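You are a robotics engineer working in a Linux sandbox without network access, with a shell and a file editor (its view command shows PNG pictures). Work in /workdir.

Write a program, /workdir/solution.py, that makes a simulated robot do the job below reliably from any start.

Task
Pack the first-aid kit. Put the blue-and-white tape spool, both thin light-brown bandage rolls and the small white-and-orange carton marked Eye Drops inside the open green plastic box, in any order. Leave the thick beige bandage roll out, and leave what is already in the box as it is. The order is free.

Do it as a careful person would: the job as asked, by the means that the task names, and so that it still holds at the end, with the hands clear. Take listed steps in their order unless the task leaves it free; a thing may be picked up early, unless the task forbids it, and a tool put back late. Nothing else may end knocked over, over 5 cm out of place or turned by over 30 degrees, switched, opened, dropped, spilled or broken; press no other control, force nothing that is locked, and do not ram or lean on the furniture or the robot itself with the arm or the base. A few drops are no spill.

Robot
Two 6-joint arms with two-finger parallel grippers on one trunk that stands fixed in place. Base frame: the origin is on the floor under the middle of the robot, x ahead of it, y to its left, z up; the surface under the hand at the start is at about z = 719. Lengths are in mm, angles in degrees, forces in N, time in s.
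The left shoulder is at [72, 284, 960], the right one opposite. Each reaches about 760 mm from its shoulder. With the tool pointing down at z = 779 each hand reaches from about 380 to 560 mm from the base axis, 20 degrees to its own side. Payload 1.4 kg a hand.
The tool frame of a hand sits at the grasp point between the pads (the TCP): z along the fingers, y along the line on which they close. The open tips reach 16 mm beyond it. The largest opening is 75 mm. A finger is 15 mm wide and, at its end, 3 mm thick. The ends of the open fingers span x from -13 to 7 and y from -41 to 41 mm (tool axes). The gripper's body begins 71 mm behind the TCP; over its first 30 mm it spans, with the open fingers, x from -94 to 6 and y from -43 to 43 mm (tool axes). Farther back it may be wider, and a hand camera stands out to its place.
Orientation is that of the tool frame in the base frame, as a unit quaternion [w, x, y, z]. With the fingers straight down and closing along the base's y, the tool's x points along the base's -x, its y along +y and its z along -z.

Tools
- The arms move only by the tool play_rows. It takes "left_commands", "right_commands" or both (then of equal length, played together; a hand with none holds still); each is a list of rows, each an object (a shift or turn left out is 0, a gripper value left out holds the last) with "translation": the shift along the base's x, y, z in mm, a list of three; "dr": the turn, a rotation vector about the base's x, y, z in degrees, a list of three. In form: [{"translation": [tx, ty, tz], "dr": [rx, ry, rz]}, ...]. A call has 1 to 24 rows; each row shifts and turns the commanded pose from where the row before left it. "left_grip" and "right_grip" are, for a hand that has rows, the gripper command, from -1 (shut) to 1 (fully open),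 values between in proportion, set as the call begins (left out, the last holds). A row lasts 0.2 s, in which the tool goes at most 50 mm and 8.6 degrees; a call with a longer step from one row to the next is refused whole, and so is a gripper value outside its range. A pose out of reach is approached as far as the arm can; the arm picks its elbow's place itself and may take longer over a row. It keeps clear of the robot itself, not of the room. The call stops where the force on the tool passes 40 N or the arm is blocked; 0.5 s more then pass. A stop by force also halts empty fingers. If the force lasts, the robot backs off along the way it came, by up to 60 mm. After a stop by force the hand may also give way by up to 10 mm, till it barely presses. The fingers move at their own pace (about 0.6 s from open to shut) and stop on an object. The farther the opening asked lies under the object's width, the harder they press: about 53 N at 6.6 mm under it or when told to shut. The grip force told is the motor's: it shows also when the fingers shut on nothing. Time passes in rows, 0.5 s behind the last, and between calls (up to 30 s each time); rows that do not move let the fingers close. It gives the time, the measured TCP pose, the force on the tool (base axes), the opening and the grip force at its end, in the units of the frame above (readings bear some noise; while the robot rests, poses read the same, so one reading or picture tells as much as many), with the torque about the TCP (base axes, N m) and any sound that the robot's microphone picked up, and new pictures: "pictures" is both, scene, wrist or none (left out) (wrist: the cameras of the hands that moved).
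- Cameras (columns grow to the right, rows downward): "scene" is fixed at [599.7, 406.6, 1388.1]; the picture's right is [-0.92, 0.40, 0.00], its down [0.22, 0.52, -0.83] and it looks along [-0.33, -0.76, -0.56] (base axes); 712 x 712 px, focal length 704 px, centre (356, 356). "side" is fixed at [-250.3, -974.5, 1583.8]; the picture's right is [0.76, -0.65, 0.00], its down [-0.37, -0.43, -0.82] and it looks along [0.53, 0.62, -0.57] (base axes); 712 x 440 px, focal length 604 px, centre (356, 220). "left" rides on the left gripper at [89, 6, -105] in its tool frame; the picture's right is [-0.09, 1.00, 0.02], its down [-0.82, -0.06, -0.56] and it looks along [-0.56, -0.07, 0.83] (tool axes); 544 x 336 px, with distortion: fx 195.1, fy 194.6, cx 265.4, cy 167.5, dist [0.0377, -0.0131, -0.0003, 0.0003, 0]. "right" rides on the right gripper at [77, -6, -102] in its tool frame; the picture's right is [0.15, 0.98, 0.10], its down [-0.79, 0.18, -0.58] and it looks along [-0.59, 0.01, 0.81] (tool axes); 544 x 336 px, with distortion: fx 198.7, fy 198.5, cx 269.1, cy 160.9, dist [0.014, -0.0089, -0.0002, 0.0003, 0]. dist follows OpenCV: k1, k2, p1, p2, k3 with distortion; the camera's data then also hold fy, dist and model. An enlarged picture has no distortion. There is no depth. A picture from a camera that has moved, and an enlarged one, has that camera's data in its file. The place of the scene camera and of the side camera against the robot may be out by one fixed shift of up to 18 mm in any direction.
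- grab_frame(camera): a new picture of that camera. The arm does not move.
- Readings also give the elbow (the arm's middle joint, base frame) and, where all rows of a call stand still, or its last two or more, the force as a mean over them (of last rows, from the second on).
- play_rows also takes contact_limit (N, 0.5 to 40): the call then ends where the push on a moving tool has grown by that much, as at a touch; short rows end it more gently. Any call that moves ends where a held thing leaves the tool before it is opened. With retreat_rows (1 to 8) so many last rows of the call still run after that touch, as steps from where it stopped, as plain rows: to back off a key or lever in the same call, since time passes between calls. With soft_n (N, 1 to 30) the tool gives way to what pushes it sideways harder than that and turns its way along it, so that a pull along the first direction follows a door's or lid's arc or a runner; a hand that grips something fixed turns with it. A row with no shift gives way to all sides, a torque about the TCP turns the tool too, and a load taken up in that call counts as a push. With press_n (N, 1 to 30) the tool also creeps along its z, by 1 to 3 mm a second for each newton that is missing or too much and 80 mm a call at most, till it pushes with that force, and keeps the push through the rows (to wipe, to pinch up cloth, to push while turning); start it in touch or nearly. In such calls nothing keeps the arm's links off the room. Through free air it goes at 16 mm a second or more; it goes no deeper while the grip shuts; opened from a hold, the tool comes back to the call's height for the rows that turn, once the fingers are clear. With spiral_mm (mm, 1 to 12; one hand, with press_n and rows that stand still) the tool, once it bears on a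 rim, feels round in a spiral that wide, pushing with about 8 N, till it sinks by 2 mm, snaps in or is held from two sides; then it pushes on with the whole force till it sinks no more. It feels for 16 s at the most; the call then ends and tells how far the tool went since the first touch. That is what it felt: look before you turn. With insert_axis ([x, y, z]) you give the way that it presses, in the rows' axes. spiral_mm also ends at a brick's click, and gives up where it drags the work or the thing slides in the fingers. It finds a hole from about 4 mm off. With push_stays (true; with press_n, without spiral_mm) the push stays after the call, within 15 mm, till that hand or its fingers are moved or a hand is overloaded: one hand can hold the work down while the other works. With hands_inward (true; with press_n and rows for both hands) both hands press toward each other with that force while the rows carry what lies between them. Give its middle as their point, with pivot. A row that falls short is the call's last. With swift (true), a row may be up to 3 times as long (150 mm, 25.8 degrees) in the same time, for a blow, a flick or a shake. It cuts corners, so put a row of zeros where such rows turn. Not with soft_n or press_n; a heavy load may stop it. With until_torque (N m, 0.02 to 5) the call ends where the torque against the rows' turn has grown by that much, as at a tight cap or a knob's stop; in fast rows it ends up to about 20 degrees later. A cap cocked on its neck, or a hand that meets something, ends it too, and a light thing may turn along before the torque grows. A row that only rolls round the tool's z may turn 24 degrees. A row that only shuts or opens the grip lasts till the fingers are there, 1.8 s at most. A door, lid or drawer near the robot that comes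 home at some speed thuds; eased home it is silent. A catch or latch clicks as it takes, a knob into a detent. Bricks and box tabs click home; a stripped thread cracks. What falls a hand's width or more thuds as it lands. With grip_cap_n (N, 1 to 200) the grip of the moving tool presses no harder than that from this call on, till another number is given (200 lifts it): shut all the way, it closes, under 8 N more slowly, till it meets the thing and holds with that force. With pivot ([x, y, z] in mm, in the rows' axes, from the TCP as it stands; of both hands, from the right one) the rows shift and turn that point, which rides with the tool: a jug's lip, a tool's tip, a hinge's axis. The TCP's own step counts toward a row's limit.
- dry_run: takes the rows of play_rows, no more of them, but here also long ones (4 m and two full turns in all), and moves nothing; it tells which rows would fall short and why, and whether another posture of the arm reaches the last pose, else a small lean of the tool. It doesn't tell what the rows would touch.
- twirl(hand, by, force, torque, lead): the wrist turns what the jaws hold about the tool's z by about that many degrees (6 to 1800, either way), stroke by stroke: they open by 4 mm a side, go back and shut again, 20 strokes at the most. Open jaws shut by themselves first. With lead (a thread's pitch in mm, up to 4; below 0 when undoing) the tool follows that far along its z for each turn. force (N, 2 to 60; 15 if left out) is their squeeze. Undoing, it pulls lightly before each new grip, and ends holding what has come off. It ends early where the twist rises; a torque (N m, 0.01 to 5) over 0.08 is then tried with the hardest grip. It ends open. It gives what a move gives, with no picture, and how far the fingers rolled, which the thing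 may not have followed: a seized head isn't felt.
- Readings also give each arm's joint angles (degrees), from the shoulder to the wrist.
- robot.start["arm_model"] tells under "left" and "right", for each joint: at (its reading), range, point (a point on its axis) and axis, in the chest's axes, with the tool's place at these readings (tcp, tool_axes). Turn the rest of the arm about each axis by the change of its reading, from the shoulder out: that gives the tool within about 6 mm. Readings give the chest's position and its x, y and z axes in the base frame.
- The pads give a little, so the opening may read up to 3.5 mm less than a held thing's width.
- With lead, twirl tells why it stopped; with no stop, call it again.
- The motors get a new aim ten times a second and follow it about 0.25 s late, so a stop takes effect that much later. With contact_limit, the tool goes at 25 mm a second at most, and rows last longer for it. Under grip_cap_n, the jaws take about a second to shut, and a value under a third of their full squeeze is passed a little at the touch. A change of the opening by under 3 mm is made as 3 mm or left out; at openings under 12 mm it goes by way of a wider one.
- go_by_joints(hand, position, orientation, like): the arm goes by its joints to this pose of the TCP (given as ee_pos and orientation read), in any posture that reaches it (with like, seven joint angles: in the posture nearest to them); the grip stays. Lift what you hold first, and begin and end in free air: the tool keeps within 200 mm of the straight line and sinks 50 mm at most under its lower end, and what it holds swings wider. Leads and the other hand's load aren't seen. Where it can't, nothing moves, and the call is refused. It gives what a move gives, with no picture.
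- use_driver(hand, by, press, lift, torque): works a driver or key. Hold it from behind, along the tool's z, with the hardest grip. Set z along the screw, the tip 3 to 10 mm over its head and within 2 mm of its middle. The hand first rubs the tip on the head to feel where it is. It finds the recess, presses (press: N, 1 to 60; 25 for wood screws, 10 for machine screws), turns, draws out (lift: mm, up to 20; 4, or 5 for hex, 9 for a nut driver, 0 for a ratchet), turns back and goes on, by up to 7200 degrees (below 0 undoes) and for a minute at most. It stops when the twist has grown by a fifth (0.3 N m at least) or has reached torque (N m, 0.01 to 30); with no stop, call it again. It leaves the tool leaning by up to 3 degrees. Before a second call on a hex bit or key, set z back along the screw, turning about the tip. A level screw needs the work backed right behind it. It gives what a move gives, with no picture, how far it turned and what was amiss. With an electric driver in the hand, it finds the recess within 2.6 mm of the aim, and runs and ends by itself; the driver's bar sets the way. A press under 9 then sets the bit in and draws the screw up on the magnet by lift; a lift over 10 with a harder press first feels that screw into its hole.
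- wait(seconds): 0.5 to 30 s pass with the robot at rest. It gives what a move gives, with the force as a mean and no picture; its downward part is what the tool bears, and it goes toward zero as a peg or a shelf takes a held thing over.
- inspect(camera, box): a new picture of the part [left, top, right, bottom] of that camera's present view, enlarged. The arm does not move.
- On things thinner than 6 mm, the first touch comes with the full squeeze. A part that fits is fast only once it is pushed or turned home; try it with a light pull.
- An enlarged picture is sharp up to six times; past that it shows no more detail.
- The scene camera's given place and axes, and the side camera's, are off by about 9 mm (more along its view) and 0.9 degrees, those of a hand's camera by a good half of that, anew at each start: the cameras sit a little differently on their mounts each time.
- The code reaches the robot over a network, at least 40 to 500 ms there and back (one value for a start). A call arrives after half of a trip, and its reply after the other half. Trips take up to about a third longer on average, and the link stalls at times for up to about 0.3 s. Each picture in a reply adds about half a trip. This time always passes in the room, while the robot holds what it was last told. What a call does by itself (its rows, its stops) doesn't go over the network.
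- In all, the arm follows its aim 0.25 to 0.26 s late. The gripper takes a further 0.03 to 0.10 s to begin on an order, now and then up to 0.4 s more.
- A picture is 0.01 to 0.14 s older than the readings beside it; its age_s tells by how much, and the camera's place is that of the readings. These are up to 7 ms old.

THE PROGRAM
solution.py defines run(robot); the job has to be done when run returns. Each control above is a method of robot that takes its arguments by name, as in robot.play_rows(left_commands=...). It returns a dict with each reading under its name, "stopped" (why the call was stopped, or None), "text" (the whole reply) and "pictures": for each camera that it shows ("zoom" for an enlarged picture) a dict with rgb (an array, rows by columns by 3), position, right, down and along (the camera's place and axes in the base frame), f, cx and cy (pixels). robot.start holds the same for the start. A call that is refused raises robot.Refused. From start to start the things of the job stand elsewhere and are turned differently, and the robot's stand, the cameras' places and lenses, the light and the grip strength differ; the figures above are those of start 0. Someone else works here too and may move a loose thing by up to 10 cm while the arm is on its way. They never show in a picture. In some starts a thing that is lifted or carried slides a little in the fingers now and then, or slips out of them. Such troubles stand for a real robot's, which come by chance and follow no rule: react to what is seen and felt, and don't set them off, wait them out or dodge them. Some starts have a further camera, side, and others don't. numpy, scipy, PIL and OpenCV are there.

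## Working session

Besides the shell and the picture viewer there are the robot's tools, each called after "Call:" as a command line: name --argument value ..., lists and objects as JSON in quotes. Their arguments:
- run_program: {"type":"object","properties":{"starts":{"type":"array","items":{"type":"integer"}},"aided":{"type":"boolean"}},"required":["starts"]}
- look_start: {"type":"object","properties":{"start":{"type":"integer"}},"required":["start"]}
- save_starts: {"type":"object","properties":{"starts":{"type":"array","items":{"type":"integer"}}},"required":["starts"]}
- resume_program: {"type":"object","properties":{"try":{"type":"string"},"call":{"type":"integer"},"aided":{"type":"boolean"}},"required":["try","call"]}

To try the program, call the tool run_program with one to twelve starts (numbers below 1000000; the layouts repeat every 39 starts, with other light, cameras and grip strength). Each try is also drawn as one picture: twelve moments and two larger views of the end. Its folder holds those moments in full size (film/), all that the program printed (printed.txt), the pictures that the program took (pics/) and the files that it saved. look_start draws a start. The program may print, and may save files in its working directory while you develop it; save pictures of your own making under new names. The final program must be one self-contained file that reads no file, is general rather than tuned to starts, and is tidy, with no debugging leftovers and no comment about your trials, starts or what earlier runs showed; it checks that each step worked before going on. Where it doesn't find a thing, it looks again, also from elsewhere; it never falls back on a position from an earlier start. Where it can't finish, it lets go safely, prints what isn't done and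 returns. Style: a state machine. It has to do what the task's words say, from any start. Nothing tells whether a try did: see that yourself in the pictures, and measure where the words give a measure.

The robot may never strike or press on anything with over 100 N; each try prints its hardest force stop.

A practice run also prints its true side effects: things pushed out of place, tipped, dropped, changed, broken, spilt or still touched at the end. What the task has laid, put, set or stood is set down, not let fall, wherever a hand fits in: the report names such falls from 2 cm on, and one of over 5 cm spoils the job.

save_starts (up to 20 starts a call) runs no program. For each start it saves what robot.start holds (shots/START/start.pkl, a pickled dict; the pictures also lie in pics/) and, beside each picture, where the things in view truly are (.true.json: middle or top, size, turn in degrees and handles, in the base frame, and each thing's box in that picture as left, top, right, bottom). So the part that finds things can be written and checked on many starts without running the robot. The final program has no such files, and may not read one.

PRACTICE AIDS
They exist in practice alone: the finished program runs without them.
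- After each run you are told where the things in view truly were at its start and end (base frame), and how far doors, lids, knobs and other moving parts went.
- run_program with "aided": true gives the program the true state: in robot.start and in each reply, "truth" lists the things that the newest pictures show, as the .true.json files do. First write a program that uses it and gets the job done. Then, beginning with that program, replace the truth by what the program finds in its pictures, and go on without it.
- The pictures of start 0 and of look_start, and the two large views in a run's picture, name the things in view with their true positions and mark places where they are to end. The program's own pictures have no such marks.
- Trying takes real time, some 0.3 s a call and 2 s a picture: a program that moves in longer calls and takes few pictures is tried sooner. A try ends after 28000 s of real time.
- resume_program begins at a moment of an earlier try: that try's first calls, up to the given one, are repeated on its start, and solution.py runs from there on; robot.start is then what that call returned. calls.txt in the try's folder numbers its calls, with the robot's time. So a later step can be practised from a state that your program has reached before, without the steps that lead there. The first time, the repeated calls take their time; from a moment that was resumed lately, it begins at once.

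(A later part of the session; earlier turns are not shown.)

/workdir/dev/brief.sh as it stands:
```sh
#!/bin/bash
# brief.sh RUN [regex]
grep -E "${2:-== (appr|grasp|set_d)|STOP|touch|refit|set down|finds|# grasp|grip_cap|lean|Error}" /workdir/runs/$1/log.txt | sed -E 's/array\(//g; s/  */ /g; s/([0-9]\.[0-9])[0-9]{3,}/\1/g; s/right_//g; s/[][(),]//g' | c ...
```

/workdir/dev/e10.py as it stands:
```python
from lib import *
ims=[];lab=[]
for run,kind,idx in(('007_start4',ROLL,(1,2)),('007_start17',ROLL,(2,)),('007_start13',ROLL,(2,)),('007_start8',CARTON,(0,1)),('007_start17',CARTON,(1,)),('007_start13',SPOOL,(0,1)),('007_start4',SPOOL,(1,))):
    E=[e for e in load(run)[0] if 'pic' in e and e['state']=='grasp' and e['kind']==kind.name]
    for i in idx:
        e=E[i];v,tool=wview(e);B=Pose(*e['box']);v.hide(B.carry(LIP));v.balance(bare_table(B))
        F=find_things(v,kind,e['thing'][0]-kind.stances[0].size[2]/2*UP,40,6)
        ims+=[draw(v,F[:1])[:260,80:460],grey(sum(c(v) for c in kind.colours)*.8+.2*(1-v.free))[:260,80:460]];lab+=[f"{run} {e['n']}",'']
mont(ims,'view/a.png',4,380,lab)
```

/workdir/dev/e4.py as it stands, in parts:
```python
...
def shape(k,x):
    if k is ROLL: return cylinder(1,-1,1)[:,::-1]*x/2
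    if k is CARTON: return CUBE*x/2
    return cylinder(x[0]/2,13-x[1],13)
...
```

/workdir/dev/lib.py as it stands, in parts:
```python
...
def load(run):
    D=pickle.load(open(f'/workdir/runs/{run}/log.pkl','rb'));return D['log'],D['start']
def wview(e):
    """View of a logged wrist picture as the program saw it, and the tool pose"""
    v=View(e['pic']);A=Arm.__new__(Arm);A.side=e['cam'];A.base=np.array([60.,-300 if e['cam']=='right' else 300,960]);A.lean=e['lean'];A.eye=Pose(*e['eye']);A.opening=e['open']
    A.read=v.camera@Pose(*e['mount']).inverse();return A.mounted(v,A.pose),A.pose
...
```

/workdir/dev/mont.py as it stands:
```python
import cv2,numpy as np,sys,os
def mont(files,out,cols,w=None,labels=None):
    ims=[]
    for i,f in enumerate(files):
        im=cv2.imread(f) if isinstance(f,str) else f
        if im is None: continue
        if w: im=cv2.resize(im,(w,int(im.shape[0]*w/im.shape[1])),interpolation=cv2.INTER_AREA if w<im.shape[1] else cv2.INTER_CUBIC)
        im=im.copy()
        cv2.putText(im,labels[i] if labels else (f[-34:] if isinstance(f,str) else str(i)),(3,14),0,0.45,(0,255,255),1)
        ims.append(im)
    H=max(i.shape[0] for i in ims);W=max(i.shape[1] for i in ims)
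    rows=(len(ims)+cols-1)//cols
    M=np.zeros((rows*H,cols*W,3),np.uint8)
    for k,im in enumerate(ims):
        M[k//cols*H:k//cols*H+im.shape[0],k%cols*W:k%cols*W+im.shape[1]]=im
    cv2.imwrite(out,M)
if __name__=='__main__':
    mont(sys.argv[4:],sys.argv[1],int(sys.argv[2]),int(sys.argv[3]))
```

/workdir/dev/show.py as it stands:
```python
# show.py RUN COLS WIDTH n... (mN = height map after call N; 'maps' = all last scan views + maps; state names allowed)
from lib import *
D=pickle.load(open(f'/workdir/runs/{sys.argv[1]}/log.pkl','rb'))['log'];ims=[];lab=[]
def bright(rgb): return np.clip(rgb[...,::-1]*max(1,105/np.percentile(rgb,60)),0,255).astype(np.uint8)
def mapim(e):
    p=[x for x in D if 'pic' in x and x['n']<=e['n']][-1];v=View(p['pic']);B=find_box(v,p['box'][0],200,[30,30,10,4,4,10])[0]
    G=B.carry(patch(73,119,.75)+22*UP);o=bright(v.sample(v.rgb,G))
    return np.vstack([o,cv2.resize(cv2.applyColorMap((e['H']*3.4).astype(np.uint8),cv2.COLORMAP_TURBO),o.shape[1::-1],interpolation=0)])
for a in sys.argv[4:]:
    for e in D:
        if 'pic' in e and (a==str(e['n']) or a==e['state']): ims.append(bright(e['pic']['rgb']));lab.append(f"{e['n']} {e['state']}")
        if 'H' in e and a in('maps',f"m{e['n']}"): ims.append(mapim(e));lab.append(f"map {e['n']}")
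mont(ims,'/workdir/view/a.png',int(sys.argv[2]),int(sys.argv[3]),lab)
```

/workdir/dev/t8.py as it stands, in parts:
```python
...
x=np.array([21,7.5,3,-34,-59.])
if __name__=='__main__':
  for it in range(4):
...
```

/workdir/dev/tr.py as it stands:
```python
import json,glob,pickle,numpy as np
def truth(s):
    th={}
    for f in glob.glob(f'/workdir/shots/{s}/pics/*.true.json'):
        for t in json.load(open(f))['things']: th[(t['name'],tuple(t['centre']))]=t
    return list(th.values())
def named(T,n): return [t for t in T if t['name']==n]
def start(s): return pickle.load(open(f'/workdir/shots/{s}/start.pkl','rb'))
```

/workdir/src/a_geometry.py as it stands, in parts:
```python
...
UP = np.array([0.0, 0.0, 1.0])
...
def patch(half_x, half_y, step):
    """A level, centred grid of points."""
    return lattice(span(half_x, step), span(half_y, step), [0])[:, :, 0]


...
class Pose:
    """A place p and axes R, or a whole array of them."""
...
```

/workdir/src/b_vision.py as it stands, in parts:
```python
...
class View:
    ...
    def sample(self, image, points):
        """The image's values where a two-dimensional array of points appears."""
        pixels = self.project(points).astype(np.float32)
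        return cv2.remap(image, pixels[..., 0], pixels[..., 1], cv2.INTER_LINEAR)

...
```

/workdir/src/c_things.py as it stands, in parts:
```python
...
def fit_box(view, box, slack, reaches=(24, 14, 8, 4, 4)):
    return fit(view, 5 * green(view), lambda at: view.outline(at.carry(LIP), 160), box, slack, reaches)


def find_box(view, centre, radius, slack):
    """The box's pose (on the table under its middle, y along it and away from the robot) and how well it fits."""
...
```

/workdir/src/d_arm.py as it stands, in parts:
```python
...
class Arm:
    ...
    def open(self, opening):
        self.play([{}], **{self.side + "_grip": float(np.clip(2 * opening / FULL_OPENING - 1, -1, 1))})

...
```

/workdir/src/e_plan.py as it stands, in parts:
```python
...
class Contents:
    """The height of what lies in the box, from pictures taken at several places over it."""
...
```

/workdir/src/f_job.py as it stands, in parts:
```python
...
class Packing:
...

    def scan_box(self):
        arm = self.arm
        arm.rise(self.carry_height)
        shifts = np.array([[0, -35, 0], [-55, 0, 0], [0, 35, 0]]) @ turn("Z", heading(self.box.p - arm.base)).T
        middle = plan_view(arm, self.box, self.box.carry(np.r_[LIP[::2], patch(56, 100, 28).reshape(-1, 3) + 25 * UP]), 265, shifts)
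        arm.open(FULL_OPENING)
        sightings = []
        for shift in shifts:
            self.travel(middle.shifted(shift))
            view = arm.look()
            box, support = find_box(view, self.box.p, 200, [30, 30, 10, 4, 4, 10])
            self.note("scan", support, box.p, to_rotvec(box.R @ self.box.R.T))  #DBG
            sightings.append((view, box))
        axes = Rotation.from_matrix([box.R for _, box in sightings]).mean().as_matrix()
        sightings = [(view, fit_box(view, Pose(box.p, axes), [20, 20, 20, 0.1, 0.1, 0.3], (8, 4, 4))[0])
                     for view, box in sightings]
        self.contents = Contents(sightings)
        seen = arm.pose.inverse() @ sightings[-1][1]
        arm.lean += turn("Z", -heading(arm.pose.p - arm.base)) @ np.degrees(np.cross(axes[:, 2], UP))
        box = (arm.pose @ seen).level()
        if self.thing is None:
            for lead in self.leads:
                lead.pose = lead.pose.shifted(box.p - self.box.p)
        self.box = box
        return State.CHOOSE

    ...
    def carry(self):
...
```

View /workdir/view/a.png

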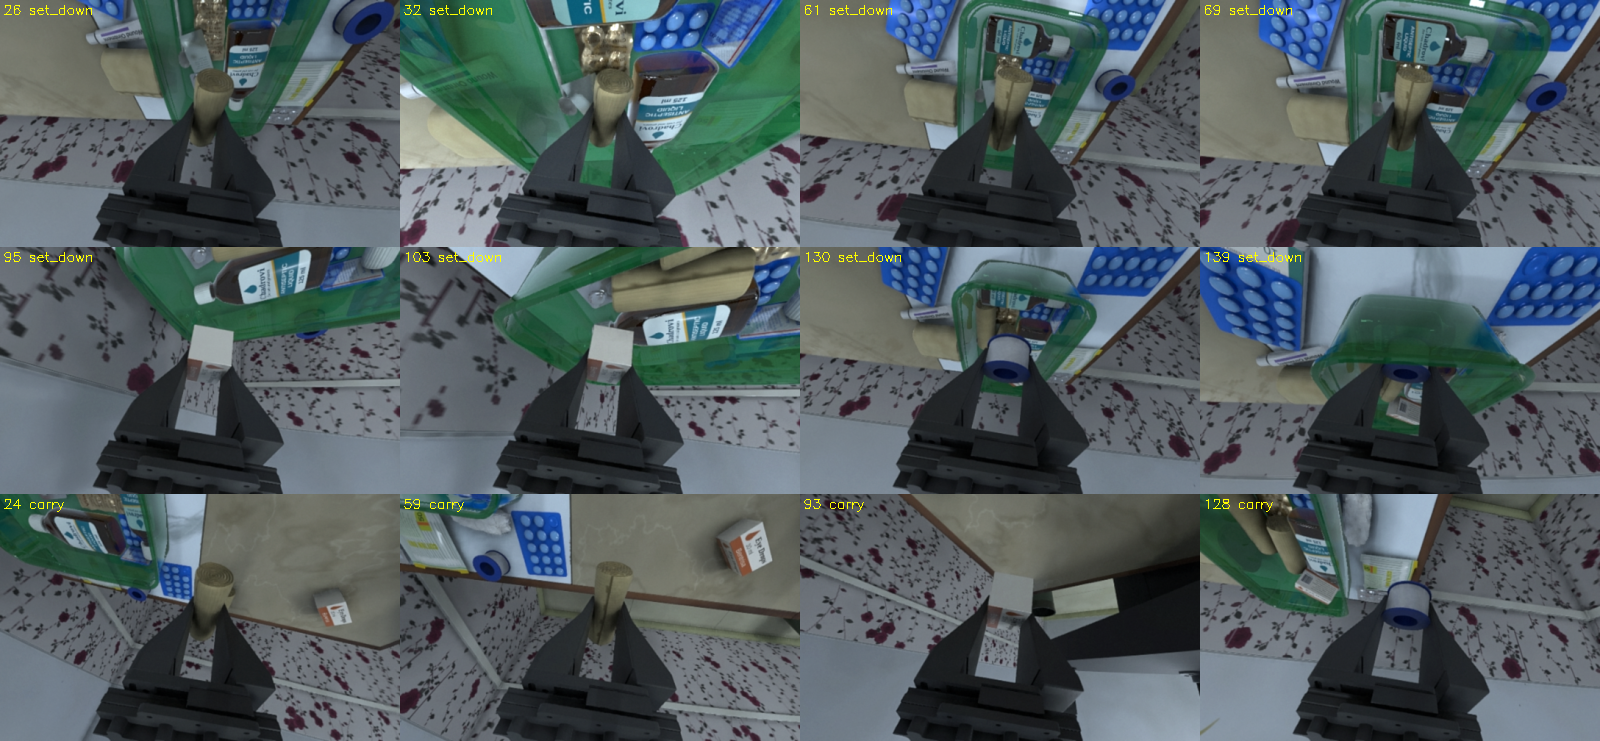

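```bash
cd /workdir; sed -i "s/('007_start13',SPOOL,(0,1))/('007_start13',SPOOL,(0,))/" dev/e10.py; rm view/a.png; python dev/e10.py
```

```text
(no output)
```

View /workdir/view/a.png

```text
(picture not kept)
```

```bash
cd /workdir
cat > dev/e11.py <<'EOF'
from lib import *
import os
def scans(run):
    f=f'/tmp/scans_{run}.pkl'
    L=load(run)[0];E=[e for e in L if 'pic' in e and e['state']=='scan_box'];V=[wview(e)[0] for e in E]
    if not os.path.exists(f):
        out=[]
        for k in range(0,len(E)-2,3):
            S=[(v,find_box(v,e['box'][0],200,[30,30,10,4,4,10])[0]) for e,v in zip(E[k:k+3],V[k:k+3])]
            ax=Rotation.from_matrix([b.R for _,b in S]).mean().as_matrix()
            out+=[(lambda b:(b.p,b.R))(fit_box(v,Pose(b.p,ax),[20,20,20,.1,.1,.3],(8,4,4))[0]) for v,b in S]
        pickle.dump(out,open(f,'wb'))
    B=[Pose(*b) for b in pickle.load(open(f,'rb'))]
    return [list(zip(V[k:k+3],B[k:k+3])) for k in range(0,len(B),3)]
def bright(rgb): return np.clip(rgb[...,::-1]*max(1,105/np.percentile(rgb,60)),0,255).astype(np.uint8)
if __name__=='__main__':
    ims=[]
    for run in sys.argv[1:]:
        for S in (scans(run)+[None]*5)[:5]:
            if S is None: ims.append(ims[-1]*0);continue
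            C=Contents(S);v,B=S[2];o=bright(v.sample(v.rgb,B.carry(patch(73,119,.75)+25*UP)))
            ims.append(np.vstack([o,cv2.resize(cv2.applyColorMap((C.heights*3.4).astype(np.uint8),cv2.COLORMAP_TURBO),o.shape[1::-1],interpolation=0)]))
    mont(ims,'view/a.png',5,280)
EOF
python dev/e11.py 007_start4 007_start8 007_start13 007_start17; grep -A14 '== set_down' runs/007_start17/log.txt | sed -E 's/  */ /g' | cut -c1-105 | head -32
```

```text
== set_down bandage roll
 24 picture right
 # refit 0.68 [ 1.5 -4.0 -1.7] [-0.5 0.8 -0.8]
 # in hand 0.67 [-0.4 -0.2 -1.6] [-0.0 -5.8 -0.0]
 25 r t=43.6 n=2 p=[ 612.5 -351.9 840.3] lag=[-0.5 -2.4 -5.0] F=[-9.5 1.2 -0.2] o=23.8 g=11.3 
 26 r t=44.4 n=1 p=[ 605.6 -353.1 821.8] lag=[ 2.9 -2.1 3.0] F=[ 7.4 -0.2 0.9] o=23.8 g=11.8 
 27 r t=45.2 n=1 p=[ 611.9 -353.5 836.3] lag=[-0.0 -1.4 -3.5] F=[-10.1 -0.2 -0.8] o=23.8 g=11.4 
 28 r t=46.0 n=1 p=[ 607.9 -353.1 826.3] lag=[ 1.1 -1.1 -0.1] F=[ 4.6 -0.3 0.3] o=23.8 g=11.5 
 29 r t=46.8 n=1 p=[ 608.6 -353.0 829.2] lag=[ 1.4 -0.8 0.5] F=[-5.1 -0.1 -1.4] o=23.8 g=11.1 
 30 r t=48.2 n=4 p=[ 613.1 -353.3 791.9] lag=[-2.7 -0.3 -8.7] F=[ 4.7 -0.1 1.0] o=23.8 g=11.8 
 31 r t=49.0 n=1 p=[ 605.5 -352.9 775.0] lag=[ 0.8 -0.2 -1.0] F=[ 8.0 -1.4 -0.4] o=23.8 g=11.4 
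 32 r t=49.8 n=1 p=[ 607.5 -353.2 781.9] lag=[ 2.3 0.2 -0.3] F=[-10.9 2.0 -0.6] o=23.8 g=11.6 
 33 r t=50.8 n=2 p=[ 612.4 -352.7 776.9] lag=[-2.6 -0.3 -9.5] F=[ 0.6 -0.2 1.6] o=23.8 g=11.8 
 34 r t=51.6 n=1 p=[ 611.7 -352.6 771.8] lag=[-1.9 -0.4 -8.4] F=[0.0 0.3 2.3] o=23.8 g=11.0 
 35 r t=52.4 n=1 p=[ 611.9 -352.8 767.5] lag=[-2.1 -0.2 -8.1] F=[-0.2 0.7 1.0] o=23.8 g=11.3 
--
== set_down bandage roll
 64 picture right
 # refit 0.67 [ 8.2 -9.1 -1.0] [-0.0 1.5 0.5]
 # in hand 0.74 [-11.4 0.5 3.3] [-0.0 -4.0 -0.2]
 65 r t=95.4 n=3 p=[ 664.9 -443.7 832.1] lag=[-1.7 -3.1 -5.1] F=[-11.2 1.5 -0.3] o=23.4 g=9.2 
 66 r t=97.0 n=5 p=[ 671.2 -444.7 795.0] lag=[ -5.0 -2.6 -17.5] F=[-13.1 0.9 2.3] o=23.4 g=9.6 
 67 r t=98.0 n=2 p=[ 665.1 -444.3 768.0] lag=[-2.1 -2.5 -2.9] F=[8.9 0.0 2.0] o=23.4 g=9.9 
 68 r t=99.0 n=2 p=[ 668.8 -445.0 786.5] lag=[-3.0 -1.8 -6.8] F=[-1.2 1.5 0.2] o=23.4 g=9.9 
 69 r t=99.8 n=1 p=[ 668.9 -444.6 785.2] lag=[-3.9 -1.4 -9.4] F=[-3.5 1.0 0.8] o=23.4 g=9.7 
 70 r t=100.6 n=1 p=[ 666.4 -443.8 777.5] lag=[-2.4 -1.8 -4.4] F=[ 3.3 -0.3 0.7] o=23.4 g=9.6 
 71 r t=101.4 n=1 p=[ 668.2 -444.4 773.8] lag=[ -4.2 -1.2 -10.6] F=[0.5 0.7 1.3] o=23.4 g=9.5 
 72 r t=102.2 n=1 p=[ 668.0 -444.1 769.7] lag=[ -4.0 -1.5 -10.5] F=[0.3 0.2 2.3] o=23.4 g=10.1 
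 73 r t=103.0 n=1 p=[ 667.5 -444.2 763.8] lag=[-3.5 -1.4 -8.6] F=[1.2 0.4 1.2] o=23.4 g=10.0 
 74 r t=103.8 n=1 p=[ 667.7 -443.3 758.6] lag=[-3.7 -2.3 -7.4] F=[1.7 0.1 2.2] o=23.4 g=10.4 
 75 r t=104.7 n=1 p=[ 667.7 -444.5 758.3] lag=[ -3.7 -1.1 -11.1] F=[1.6 0.1 2.3] o=23.4 g=9.4 
--
```

View /workdir/view/a.png

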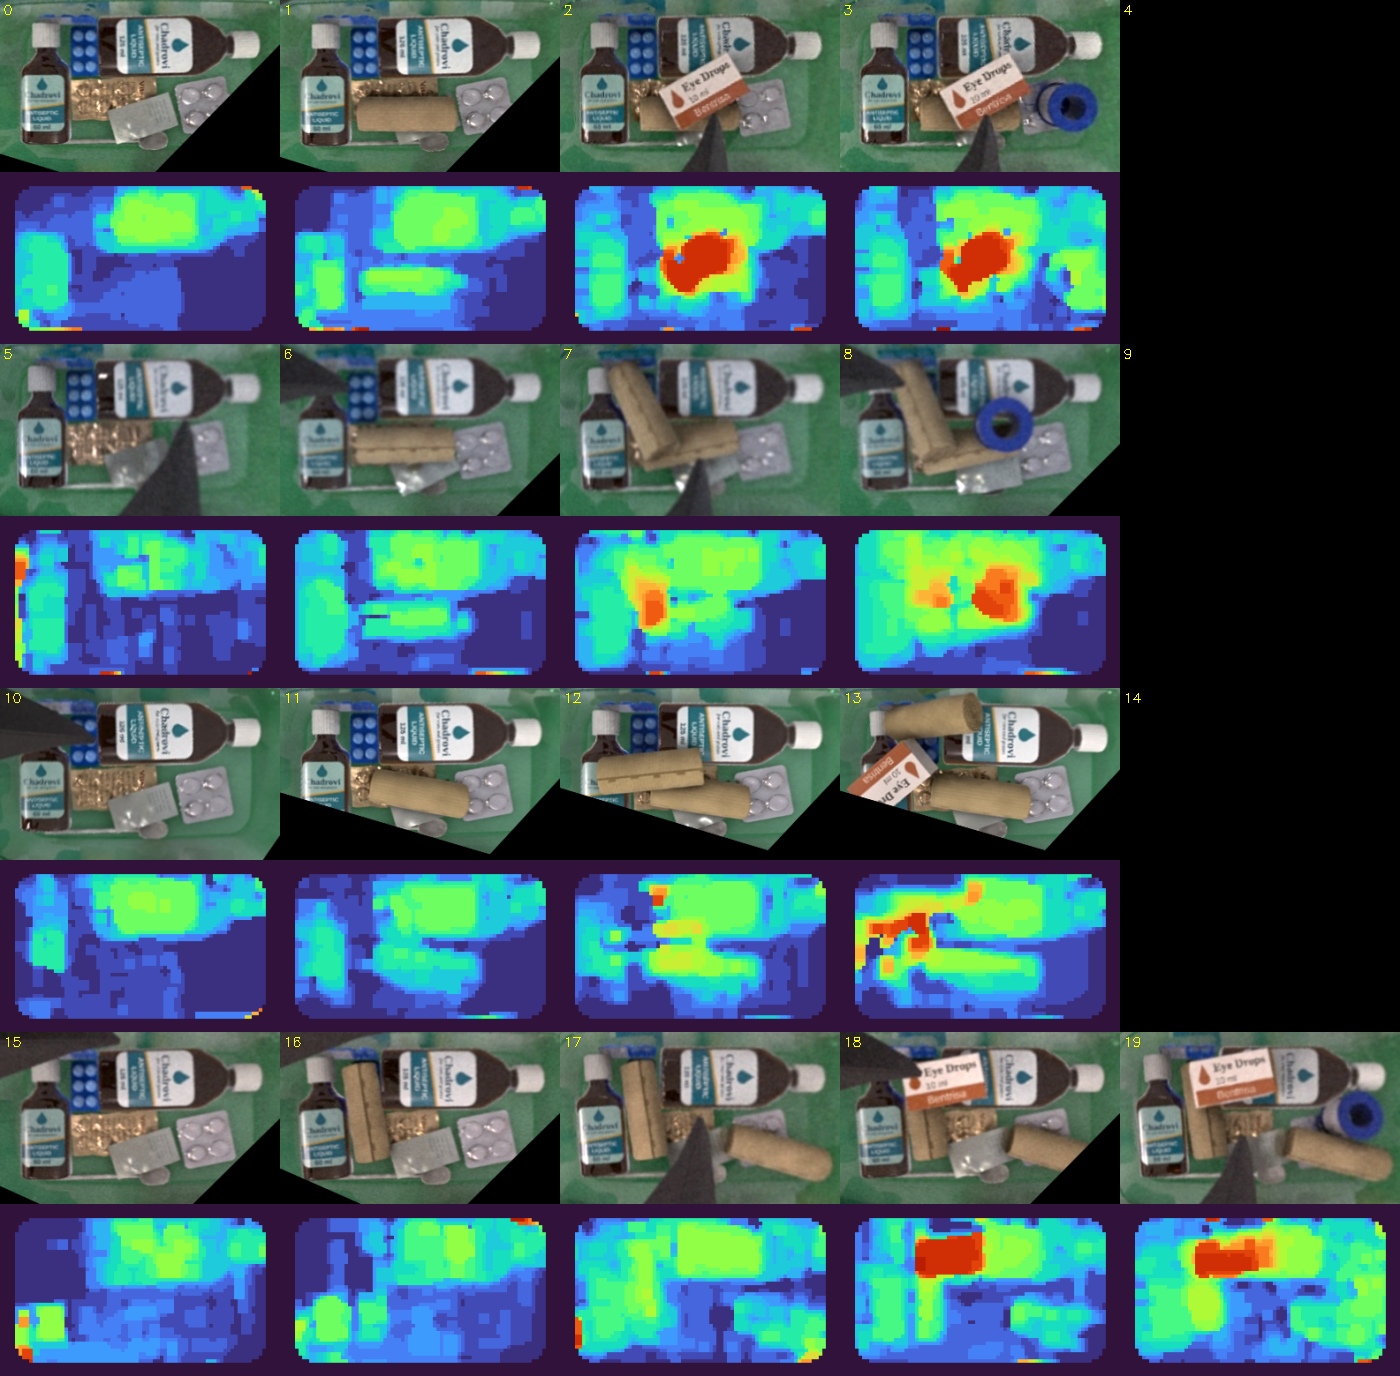

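```bash
cd /workdir; ls; ls src dev; wc -l src/*; cat src/a_geometry.py src/b_vision.py
```

```text
dev
pics
runs
shots
solution.py
src
start0
view
dev:
brief.sh
build.sh
e1.py
e10.py
e11.py
e2.py
e3.py
e4.py
e5.py
e6.py
e7.py
e8.py
e9.py
kin.py
lib.py
mont.py
rel.py
show.py
summ.py
t1.py
t10.py
t2.py
t3.py
t4.py
t5.py
t6.py
t7.py
t8.py
t9.py
tr.py
vis0.py

src:
a_geometry.py
b_vision.py
c_things.py
d_arm.py
e_plan.py
f_job.py
z_debug.py
  114 src/a_geometry.py
  110 src/b_vision.py
  160 src/c_things.py
  190 src/d_arm.py
  205 src/e_plan.py
  217 src/f_job.py
   40 src/z_debug.py
 1036 total
"""Pack the tape spool, the two thin bandage rolls and the eye-drop carton into the green first-aid box.

The fixed cameras tell roughly where the box and the things are. The hand camera measures each thing against the
fingers before it is gripped, and maps what lies in the box so that each thing is set down on a level, free spot.
Lengths are in mm, angles in degrees, forces in N.
"""
from dataclasses import dataclass
from enum import Enum, auto

import cv2
import numpy as np
from scipy import ndimage
from scipy.spatial.transform import Rotation

UP = np.array([0.0, 0.0, 1.0])


# ---------------------------------------------------------------- geometry

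def from_rotvec(vector):
    return Rotation.from_rotvec(vector, degrees=True).as_matrix()


def to_rotvec(matrix):
    return Rotation.from_matrix(matrix).as_rotvec(degrees=True)


def turn(axes, *angles):
    """Rotation matrices for successive turns about the moving axes; the angles may be arrays."""
    matrix = np.eye(3)
    for axis, angle in zip(axes, angles):
        matrix = matrix @ from_rotvec(np.multiply.outer(angle, np.eye(3)["XYZ".index(axis)]))
    return matrix


def length(vector):
    return np.linalg.norm(vector, axis=-1)


def heading(vector):
    return np.degrees(np.arctan2(vector[..., 1], vector[..., 0]))


def ramp(value, zero, one):
    return np.clip((value - zero) / (one - zero), 0, 1)


def span(half, step):
    """Evenly spaced values from -half to half, with zero among them."""
    return np.arange(-(half // step), half // step + 1) * float(step)


def lattice(*axes):
    """All combinations of the given values, as an array with one vector at each place."""
    return np.stack(np.meshgrid(*axes, indexing="ij"), -1).astype(float)


def combinations(*axes):
    return lattice(*axes).reshape(-1, len(axes))


def patch(half_x, half_y, step):
    """A level, centred grid of points."""
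    return lattice(span(half_x, step), span(half_y, step), [0])[:, :, 0]


def rounded_rectangle(half_x, half_y, radius, z):
    """Points on the edge of a level rectangle with round corners."""
    angle = np.linspace(0, np.pi / 2, 7)
    corner = np.c_[half_x + radius * (np.cos(angle) - 1), half_y + radius * (np.sin(angle) - 1), np.full(7, z)]
    return np.concatenate([corner * [i, j, 1] for i in (1, -1) for j in (1, -1)])


def cylinder(radius, low, high):
    return np.concatenate([rounded_rectangle(radius, radius, radius, z) for z in (low, high)])


def block_distance(points, half):
    """Signed distance from a centred block (or rectangle) with these half sizes."""
    over = np.abs(points) - half
    return length(np.maximum(over, 0)) + np.minimum(over.max(-1), 0)


@dataclass
class Pose:
    """A place p and axes R, or a whole array of them."""
    p: np.ndarray
    R: np.ndarray

    def __matmul__(self, other):
        return Pose(self.p + (self.R @ other.p[..., None])[..., 0], self.R @ other.R)

    def __getitem__(self, index):
        return Pose(self.p[index], self.R[index])

    def inverse(self):
        back = np.swapaxes(self.R, -1, -2)
        return Pose(-(back @ self.p[..., None])[..., 0], back)

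    def carry(self, points):
        """Points given in this frame, expressed in the outer frame."""
        return points @ np.swapaxes(self.R, -1, -2) + (self.p[:, None] if self.p.ndim > 1 else self.p)

    def local(self, points):
        return (points - self.p) @ self.R

    def shifted(self, shift):
        return Pose(self.p + shift, self.R)

    def level(self):
        return Pose(self.p, turn("Z", heading(self.R[:, 0])))


ORIGIN = Pose(np.zeros(3), np.eye(3))
# ---------------------------------------------------------------- pictures

class View:
    """An undistorted picture, its camera, and its colours as logarithmic ratios that shading leaves alone."""

    def __init__(self, picture):
        self.camera = Pose(np.array(picture["position"], float),
                           np.array([picture["right"], picture["down"], picture["along"]], float).T)
        self.f = picture["f"]
        self.centre = np.array([picture["cx"], picture["cy"]]) - 0.5
        self.rgb = picture["rgb"]
        if "dist" in picture:
            ideal = np.array([[self.f, 0, picture["cx"]], [0, self.f, picture["cy"]], [0, 0, 1]])
            lens = ideal.copy()
            lens[1, 1] = picture["fy"]
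            maps = cv2.initUndistortRectifyMap(lens, np.array(picture["dist"]), None, ideal,
                                               self.rgb.shape[1::-1], cv2.CV_32FC1)
            self.rgb = cv2.remap(self.rgb, *maps, cv2.INTER_LINEAR, borderMode=cv2.BORDER_REPLICATE)
        log = np.log(cv2.GaussianBlur(self.rgb.astype(np.float32), (0, 0), 0.8) + 6)
        self.colour = np.dstack([log[..., 0] - log[..., 1], log[..., 1] - log[..., 2], log.mean(-1)])
        self.colour -= np.median(self.colour[::4, ::4], (0, 1))
        self.red, self.yellow, self.light = np.moveaxis(self.colour, -1, 0)
        self.free = np.ones(self.light.shape, np.float32)

    def balance(self, points):
        """Reckon the colours from the commonest one at these points, if enough of them show."""
        colours = self.sample(cv2.blur(self.colour, (5, 5)), points)[self.shows(points)]
        if len(colours) > 30:
            alike = length((colours[:, None] - colours) * [1, 1, 0.05]) < 0.03
            self.colour -= np.median(colours[alike[alike.sum(1).argmax()]], 0)

    def depth(self, points):
        return (points - self.camera.p) @ self.camera.R[:, 2]

    def project(self, points):
        local = self.camera.local(points)
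        return self.f * local[..., :2] / np.maximum(local[..., 2:], 1) + self.centre

    def sample(self, image, points):
        """The image's values where a two-dimensional array of points appears."""
        pixels = self.project(points).astype(np.float32)
        return cv2.remap(image, pixels[..., 0], pixels[..., 1], cv2.INTER_LINEAR)

    def shows(self, points):
        return self.sample(self.free, points) > 0.99

    def silhouette(self, points):
        """The pixels that the convex body round these points covers."""
        mask = np.zeros(self.free.shape, np.uint8)
        pixels = self.project(points[self.depth(points) > 10])
        if len(pixels) > 2:
            cv2.fillConvexPoly(mask, cv2.convexHull(pixels.round().astype(np.int32)), 1)
        return mask > 0

    def hide(self, points):
        self.free[self.silhouette(points)] = 0

    def across(self, points, tangents):
        """Unit vectors across both the line of sight and an edge that runs through the points."""
        normals = np.cross(tangents, points - self.camera.p)
        return normals / length(normals)[:, None]

    def outline(self, body, count=60):
        """Evenly spread points on the outline of a convex body, and their outward normals."""
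        order = cv2.convexHull(self.project(body).astype(np.float32), returnPoints=False)[:, 0]
        corners = body[np.r_[order, order[0]]]
        sides = np.diff(corners, axis=0)
        rays = corners[1:] - self.camera.p
        run = np.r_[0, np.cumsum(length(np.cross(sides, rays)) / length(rays) + 1e-9)]
        at = (np.arange(count) + 0.5) * run[-1] / count
        side = np.searchsorted(run, at) - 1
        points = corners[side] + sides[side] * ((at - run[side]) / np.diff(run)[side])[:, None]
        return points, self.across(points, sides[side])


def find_edges(view, image, points, normals, reach):
    """How far out from each point the image (any of its channels) drops most, by how much, and if the spot shows."""
    half, width = 15, 5
    steps = span(half + width, 1) * reach / half
    lines = points[:, None] + normals[:, None] * steps[:, None]
    side = np.arange(1, width + 1)
    drop = ndimage.correlate1d(np.atleast_3d(view.sample(image, lines)), np.r_[side, 0, -side[::-1]] / side.sum(), 1)
    shown = ndimage.minimum_filter1d(view.shows(lines), 2 * width + 1, axis=1)[:, width:-width]
    drop, steps = drop.max(-1)[:, width:-width] * shown, steps[width:-width]
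    best = (np.tanh(drop / 2) * (1 - 0.4 * (steps / reach) ** 2))[:, 1:-1].argmax(1) + 1
    before, peak, after = (drop[np.arange(len(best)), best + k] for k in (-1, 0, 1))
    between = np.clip(0.5 * (before - after) / np.minimum(before - 2 * peak + after, -1e-6), -1, 1)
    return steps[best] + between * reach / half, peak, shown[:, half]


def fit(view, image, outline, pose, slack, reaches, prior=None):
    """Move a pose until outline(pose) lies on the image's edges; also tell the share of it that then does.

    slack tells how far the three coordinates and three angles may stray from the prior, in the prior's axes.
    """
    prior = prior or pose
    stiffness = np.diag(np.array(slack, float) ** -2)
    for reach in reaches:
        points, normals = outline(pose)
        offset, strength, shown = find_edges(view, image, points, normals, reach)
        found = shown & (strength > 0.3)
        slope = np.c_[normals @ prior.R, np.radians(np.cross(points - pose.p, normals)) @ prior.R]
        strayed = np.r_[prior.local(pose.p), to_rotvec(prior.R.T @ pose.R)]
        step = np.zeros(6)
        for scale in (0.5, 0.25, 0.17, 0.12, 0.12):
            weighted = slope.T * (found / (1 + ((offset - slope @ step) / max(reach * scale, 0.5)) ** 2))
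            step = np.linalg.solve(weighted @ slope + stiffness, weighted @ offset - stiffness @ strayed)
        pose = Pose(pose.p + prior.R @ step[:3], from_rotvec(prior.R @ step[3:]) @ pose.R)
    close = np.abs(offset - slope @ step) < 0.8 + 0.7 * view.depth(points) / view.f
    return pose, (found & close).sum() / max(shown.sum(), 0.7 * len(shown))
```

```bash
cd /workdir; cat src/c_things.py
```

```text
# ---------------------------------------------------------------- the things and their looks

def brown(view):
    """How much each pixel is of this colour, from 0 to 1, in a view balanced on the table; likewise below."""
    return (ramp(view.yellow, 0.005, 0.08) * ramp(view.yellow, 0.4, 0.3)
            * ramp(np.abs(view.red - 0.04), 0.13, 0.07) * ramp(view.light, -1.8, -1.3))


def white(view):
    return (ramp(view.yellow, 0, -0.05) * ramp(view.yellow, -0.3, -0.2)
            * ramp(np.abs(view.red + 0.02), 0.12, 0.06) * ramp(view.light, -1.2, -0.8))


def orange(view):
    return ramp(view.red, 0.06, 0.22) * ramp(view.yellow, -0.1, 0.03) * ramp(view.light, -1.2, -0.7)


def navy(view):
    return ramp(view.yellow, -0.3, -0.6) * ramp(view.red / np.minimum(view.yellow, -0.3), 0.9, 0.7)


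def green(view):
    return ramp(view.yellow - view.red, 0.08, 0.9) * ramp(view.red, 0, -0.1) * ramp(view.yellow, -0.6, -0.3)


@dataclass(eq=False)
class Stance:
    """One way in which a thing can lie, in level axes through its middle."""
    size: np.ndarray
    marked: np.ndarray      # the convex part whose outline stands out in pictures
    period: int             # the turn on the table after which it looks the same
    axis: str = ""          # the axis that it is round about, if any

    def body(self):
        half = self.size / 2
        if self.axis == "z":
            return cylinder(half[0], -half[2], half[2])
        if self.axis == "x":
            return cylinder(half[2], -half[0], half[0])[:, ::-1]
        return CUBE * half


@dataclass(eq=False)
class Kind:
    name: str
    count: int
    squeeze: float
    colours: dict           # colour -> the least share of the marked part that has it
    contrast: object        # view -> image that drops at the outline
    stances: tuple


@dataclass(eq=False)
class Thing:
    kind: Kind
    stance: Stance
    pose: Pose
    score: float = 0.0


CUBE = combinations([-1, 1], [-1, 1], [-1, 1])
FLANGE = cylinder(19.7, 11.5, 13)
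ROLL = Kind("bandage roll", 2, 12, {brown: 0.8}, lambda view: 1.3 * brown(view),
            (Stance(np.array([79, 28.5, 28.5]), cylinder(14.25, -39.5, 39.5)[:, ::-1], 180, "x"),))
CARTON = Kind("eye-drop carton", 1, 8, {white: 0.4, orange: 0.06}, lambda view: view.colour * np.float32([5, -14, 3]),
              (Stance(np.array([56, 31, 30.0]), CUBE * [27.8, 15.2, 15], 180),
               Stance(np.array([31, 30, 56.0]), CUBE * [15.2, 15, 27.8], 90)))
SPOOL = Kind("tape spool", 1, 12, {navy: 0.5}, lambda view: 1.3 * navy(view),
             (Stance(np.array([39, 39, 26.0]), FLANGE, 1, "z"),
              Stance(np.array([26, 39, 39.0]), FLANGE[:, ::-1], 360, "x")))
KINDS = (ROLL, CARTON, SPOOL)

BOX_HALF = np.array([72.5, 118.5])
BOX_HEIGHT = 74.0
BOX_CORNER = 32.0
LIP = np.r_[rounded_rectangle(*BOX_HALF - 0.5, BOX_CORNER, BOX_HEIGHT),
            rounded_rectangle(*BOX_HALF, BOX_CORNER, BOX_HEIGHT - 5)]


def coloured_spots(view, colours, centre, radius, size):
    """The places round the centre, at its height, where patches of this size have all the colours; best first."""
    plane = patch(radius, radius, 3) + centre
    amount = np.prod([np.tanh(ndimage.gaussian_filter(view.sample(image * view.free, plane), size / 12) / share)
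                      for image, share in colours], 0)
    peaks = (amount == ndimage.maximum_filter(amount, size // 3)) & (amount > 0.15)
    return plane[peaks][np.argsort(-amount[peaks])]


def best_match(view, image, marked, period, spot, reach):
    """The pose near the spot at which the image drops all along the marked part's outline, and how well it does."""
    shifts = patch(reach, reach, 4).reshape(-1, 1, 3)
    best, pose = -np.inf, None
    for yaw in np.arange(0, period, np.degrees(7 / length(marked[:, :2]).max())):
        trial = Pose(spot, turn("Z", yaw))
        facing, sight = trial.R @ marked.mean(0), view.camera.p - spot
        if length(facing) > 1 and facing @ sight < 0.3 * length(facing) * length(sight):
            continue
        points, normals = view.outline(trial.carry(marked), 32)
        inner, outer = points - 3 * normals + shifts, points + 3 * normals + shifts
        drop = np.atleast_3d(view.sample(image, inner) - view.sample(image, outer)).max(-1)
        score = np.where(view.shows(inner) & view.shows(outer), np.clip(drop, -0.5, 1), 0.3).mean(1)
        if score.max() > best:
            best, pose = score.max(), trial.shifted(shifts[score.argmax(), 0])
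    return pose, best


def colour_match(view, colours, body):
    """From 0 to 1: the body is filled with these colours, and they don't simply go on all round it."""
    inside = view.silhouette(body) & (view.free > 0)
    points, normals = view.outline(body)
    ring = points + normals * np.array([4, 6, 8])[:, None, None]
    shown = view.shows(ring)
    if not inside.any() or shown.mean() < 0.5:
        return 0.0
    within = np.array([image[inside].mean() for image, _ in colours])
    around = np.array([view.sample(image, ring)[shown].mean() for image, _ in colours])
    shares = np.minimum(within / [share for _, share in colours], 1)
    return shares.prod() * min(within.sum() / 0.65, 1) * (1 - 0.5 * ramp((around / (within + 1e-3)).min(), 0.3, 0.7))


def find_things(view, kind, centre, radius, height_slack):
    """All that looks like this kind within the radius of a point on the table, the best first."""
    colours = [(colour(view), share) for colour, share in kind.colours.items()]
    image = kind.contrast(view)
    soft = cv2.GaussianBlur(image, (0, 0), 0.8)
    things = []
    for spot in coloured_spots(view, colours, centre + 20 * UP, radius, 50)[:6 + radius // 12]:
        for stance in kind.stances:
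            spot = np.r_[spot[:2], centre[2] + stance.size[2] / 2]
            pose, match = best_match(view, soft, stance.marked, stance.period, spot, 24)
            if match < 0.3:
                continue
            pose, support = fit(view, image, lambda at: view.outline(at.carry(stance.marked)), pose,
                                [20, 20, height_slack, 1, 1, 15], (7, 5, 4, 4))
            score = (match + support) / 2 * colour_match(view, colours, pose.carry(stance.marked))
            things.append(Thing(kind, stance, pose, score if stance is kind.stances[0] else 0.85 * score))
            things[-1].dbg = (match, support, colour_match(view, colours, pose.carry(stance.marked)))  #DBG
    things.sort(key=lambda thing: -thing.score)
    return [thing for k, thing in enumerate(things) if all(length(thing.pose.p - o.pose.p) > 24 for o in things[:k])]


def fit_box(view, box, slack, reaches=(24, 14, 8, 4, 4)):
    return fit(view, 5 * green(view), lambda at: view.outline(at.carry(LIP), 160), box, slack, reaches)


def find_box(view, centre, radius, slack):
    """The box's pose (on the table under its middle, y along it and away from the robot) and how well it fits."""
    image = green(view)
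    best, box = 0.0, None
    for spot in coloured_spots(view, [(image, 0.5)], centre + BOX_HEIGHT / 2 * UP, radius, 180)[:2]:
        pose, _ = best_match(view, 4 * image, LIP, 180, np.r_[spot[:2], centre[2]], 130)
        pose, support = fit_box(view, pose, slack)
        if support > best:
            best, box = support, pose if pose.R[:2, 1] @ pose.p[:2] > 0 else Pose(pose.p, pose.R @ turn("Z", 180))
    return box, best


def bare_table(box):
    """Points on the stretch of table between the robot and the box."""
    return box.level().carry(patch(170, 150, 12) + [0, -BOX_HALF[1] - 200, 0])
```

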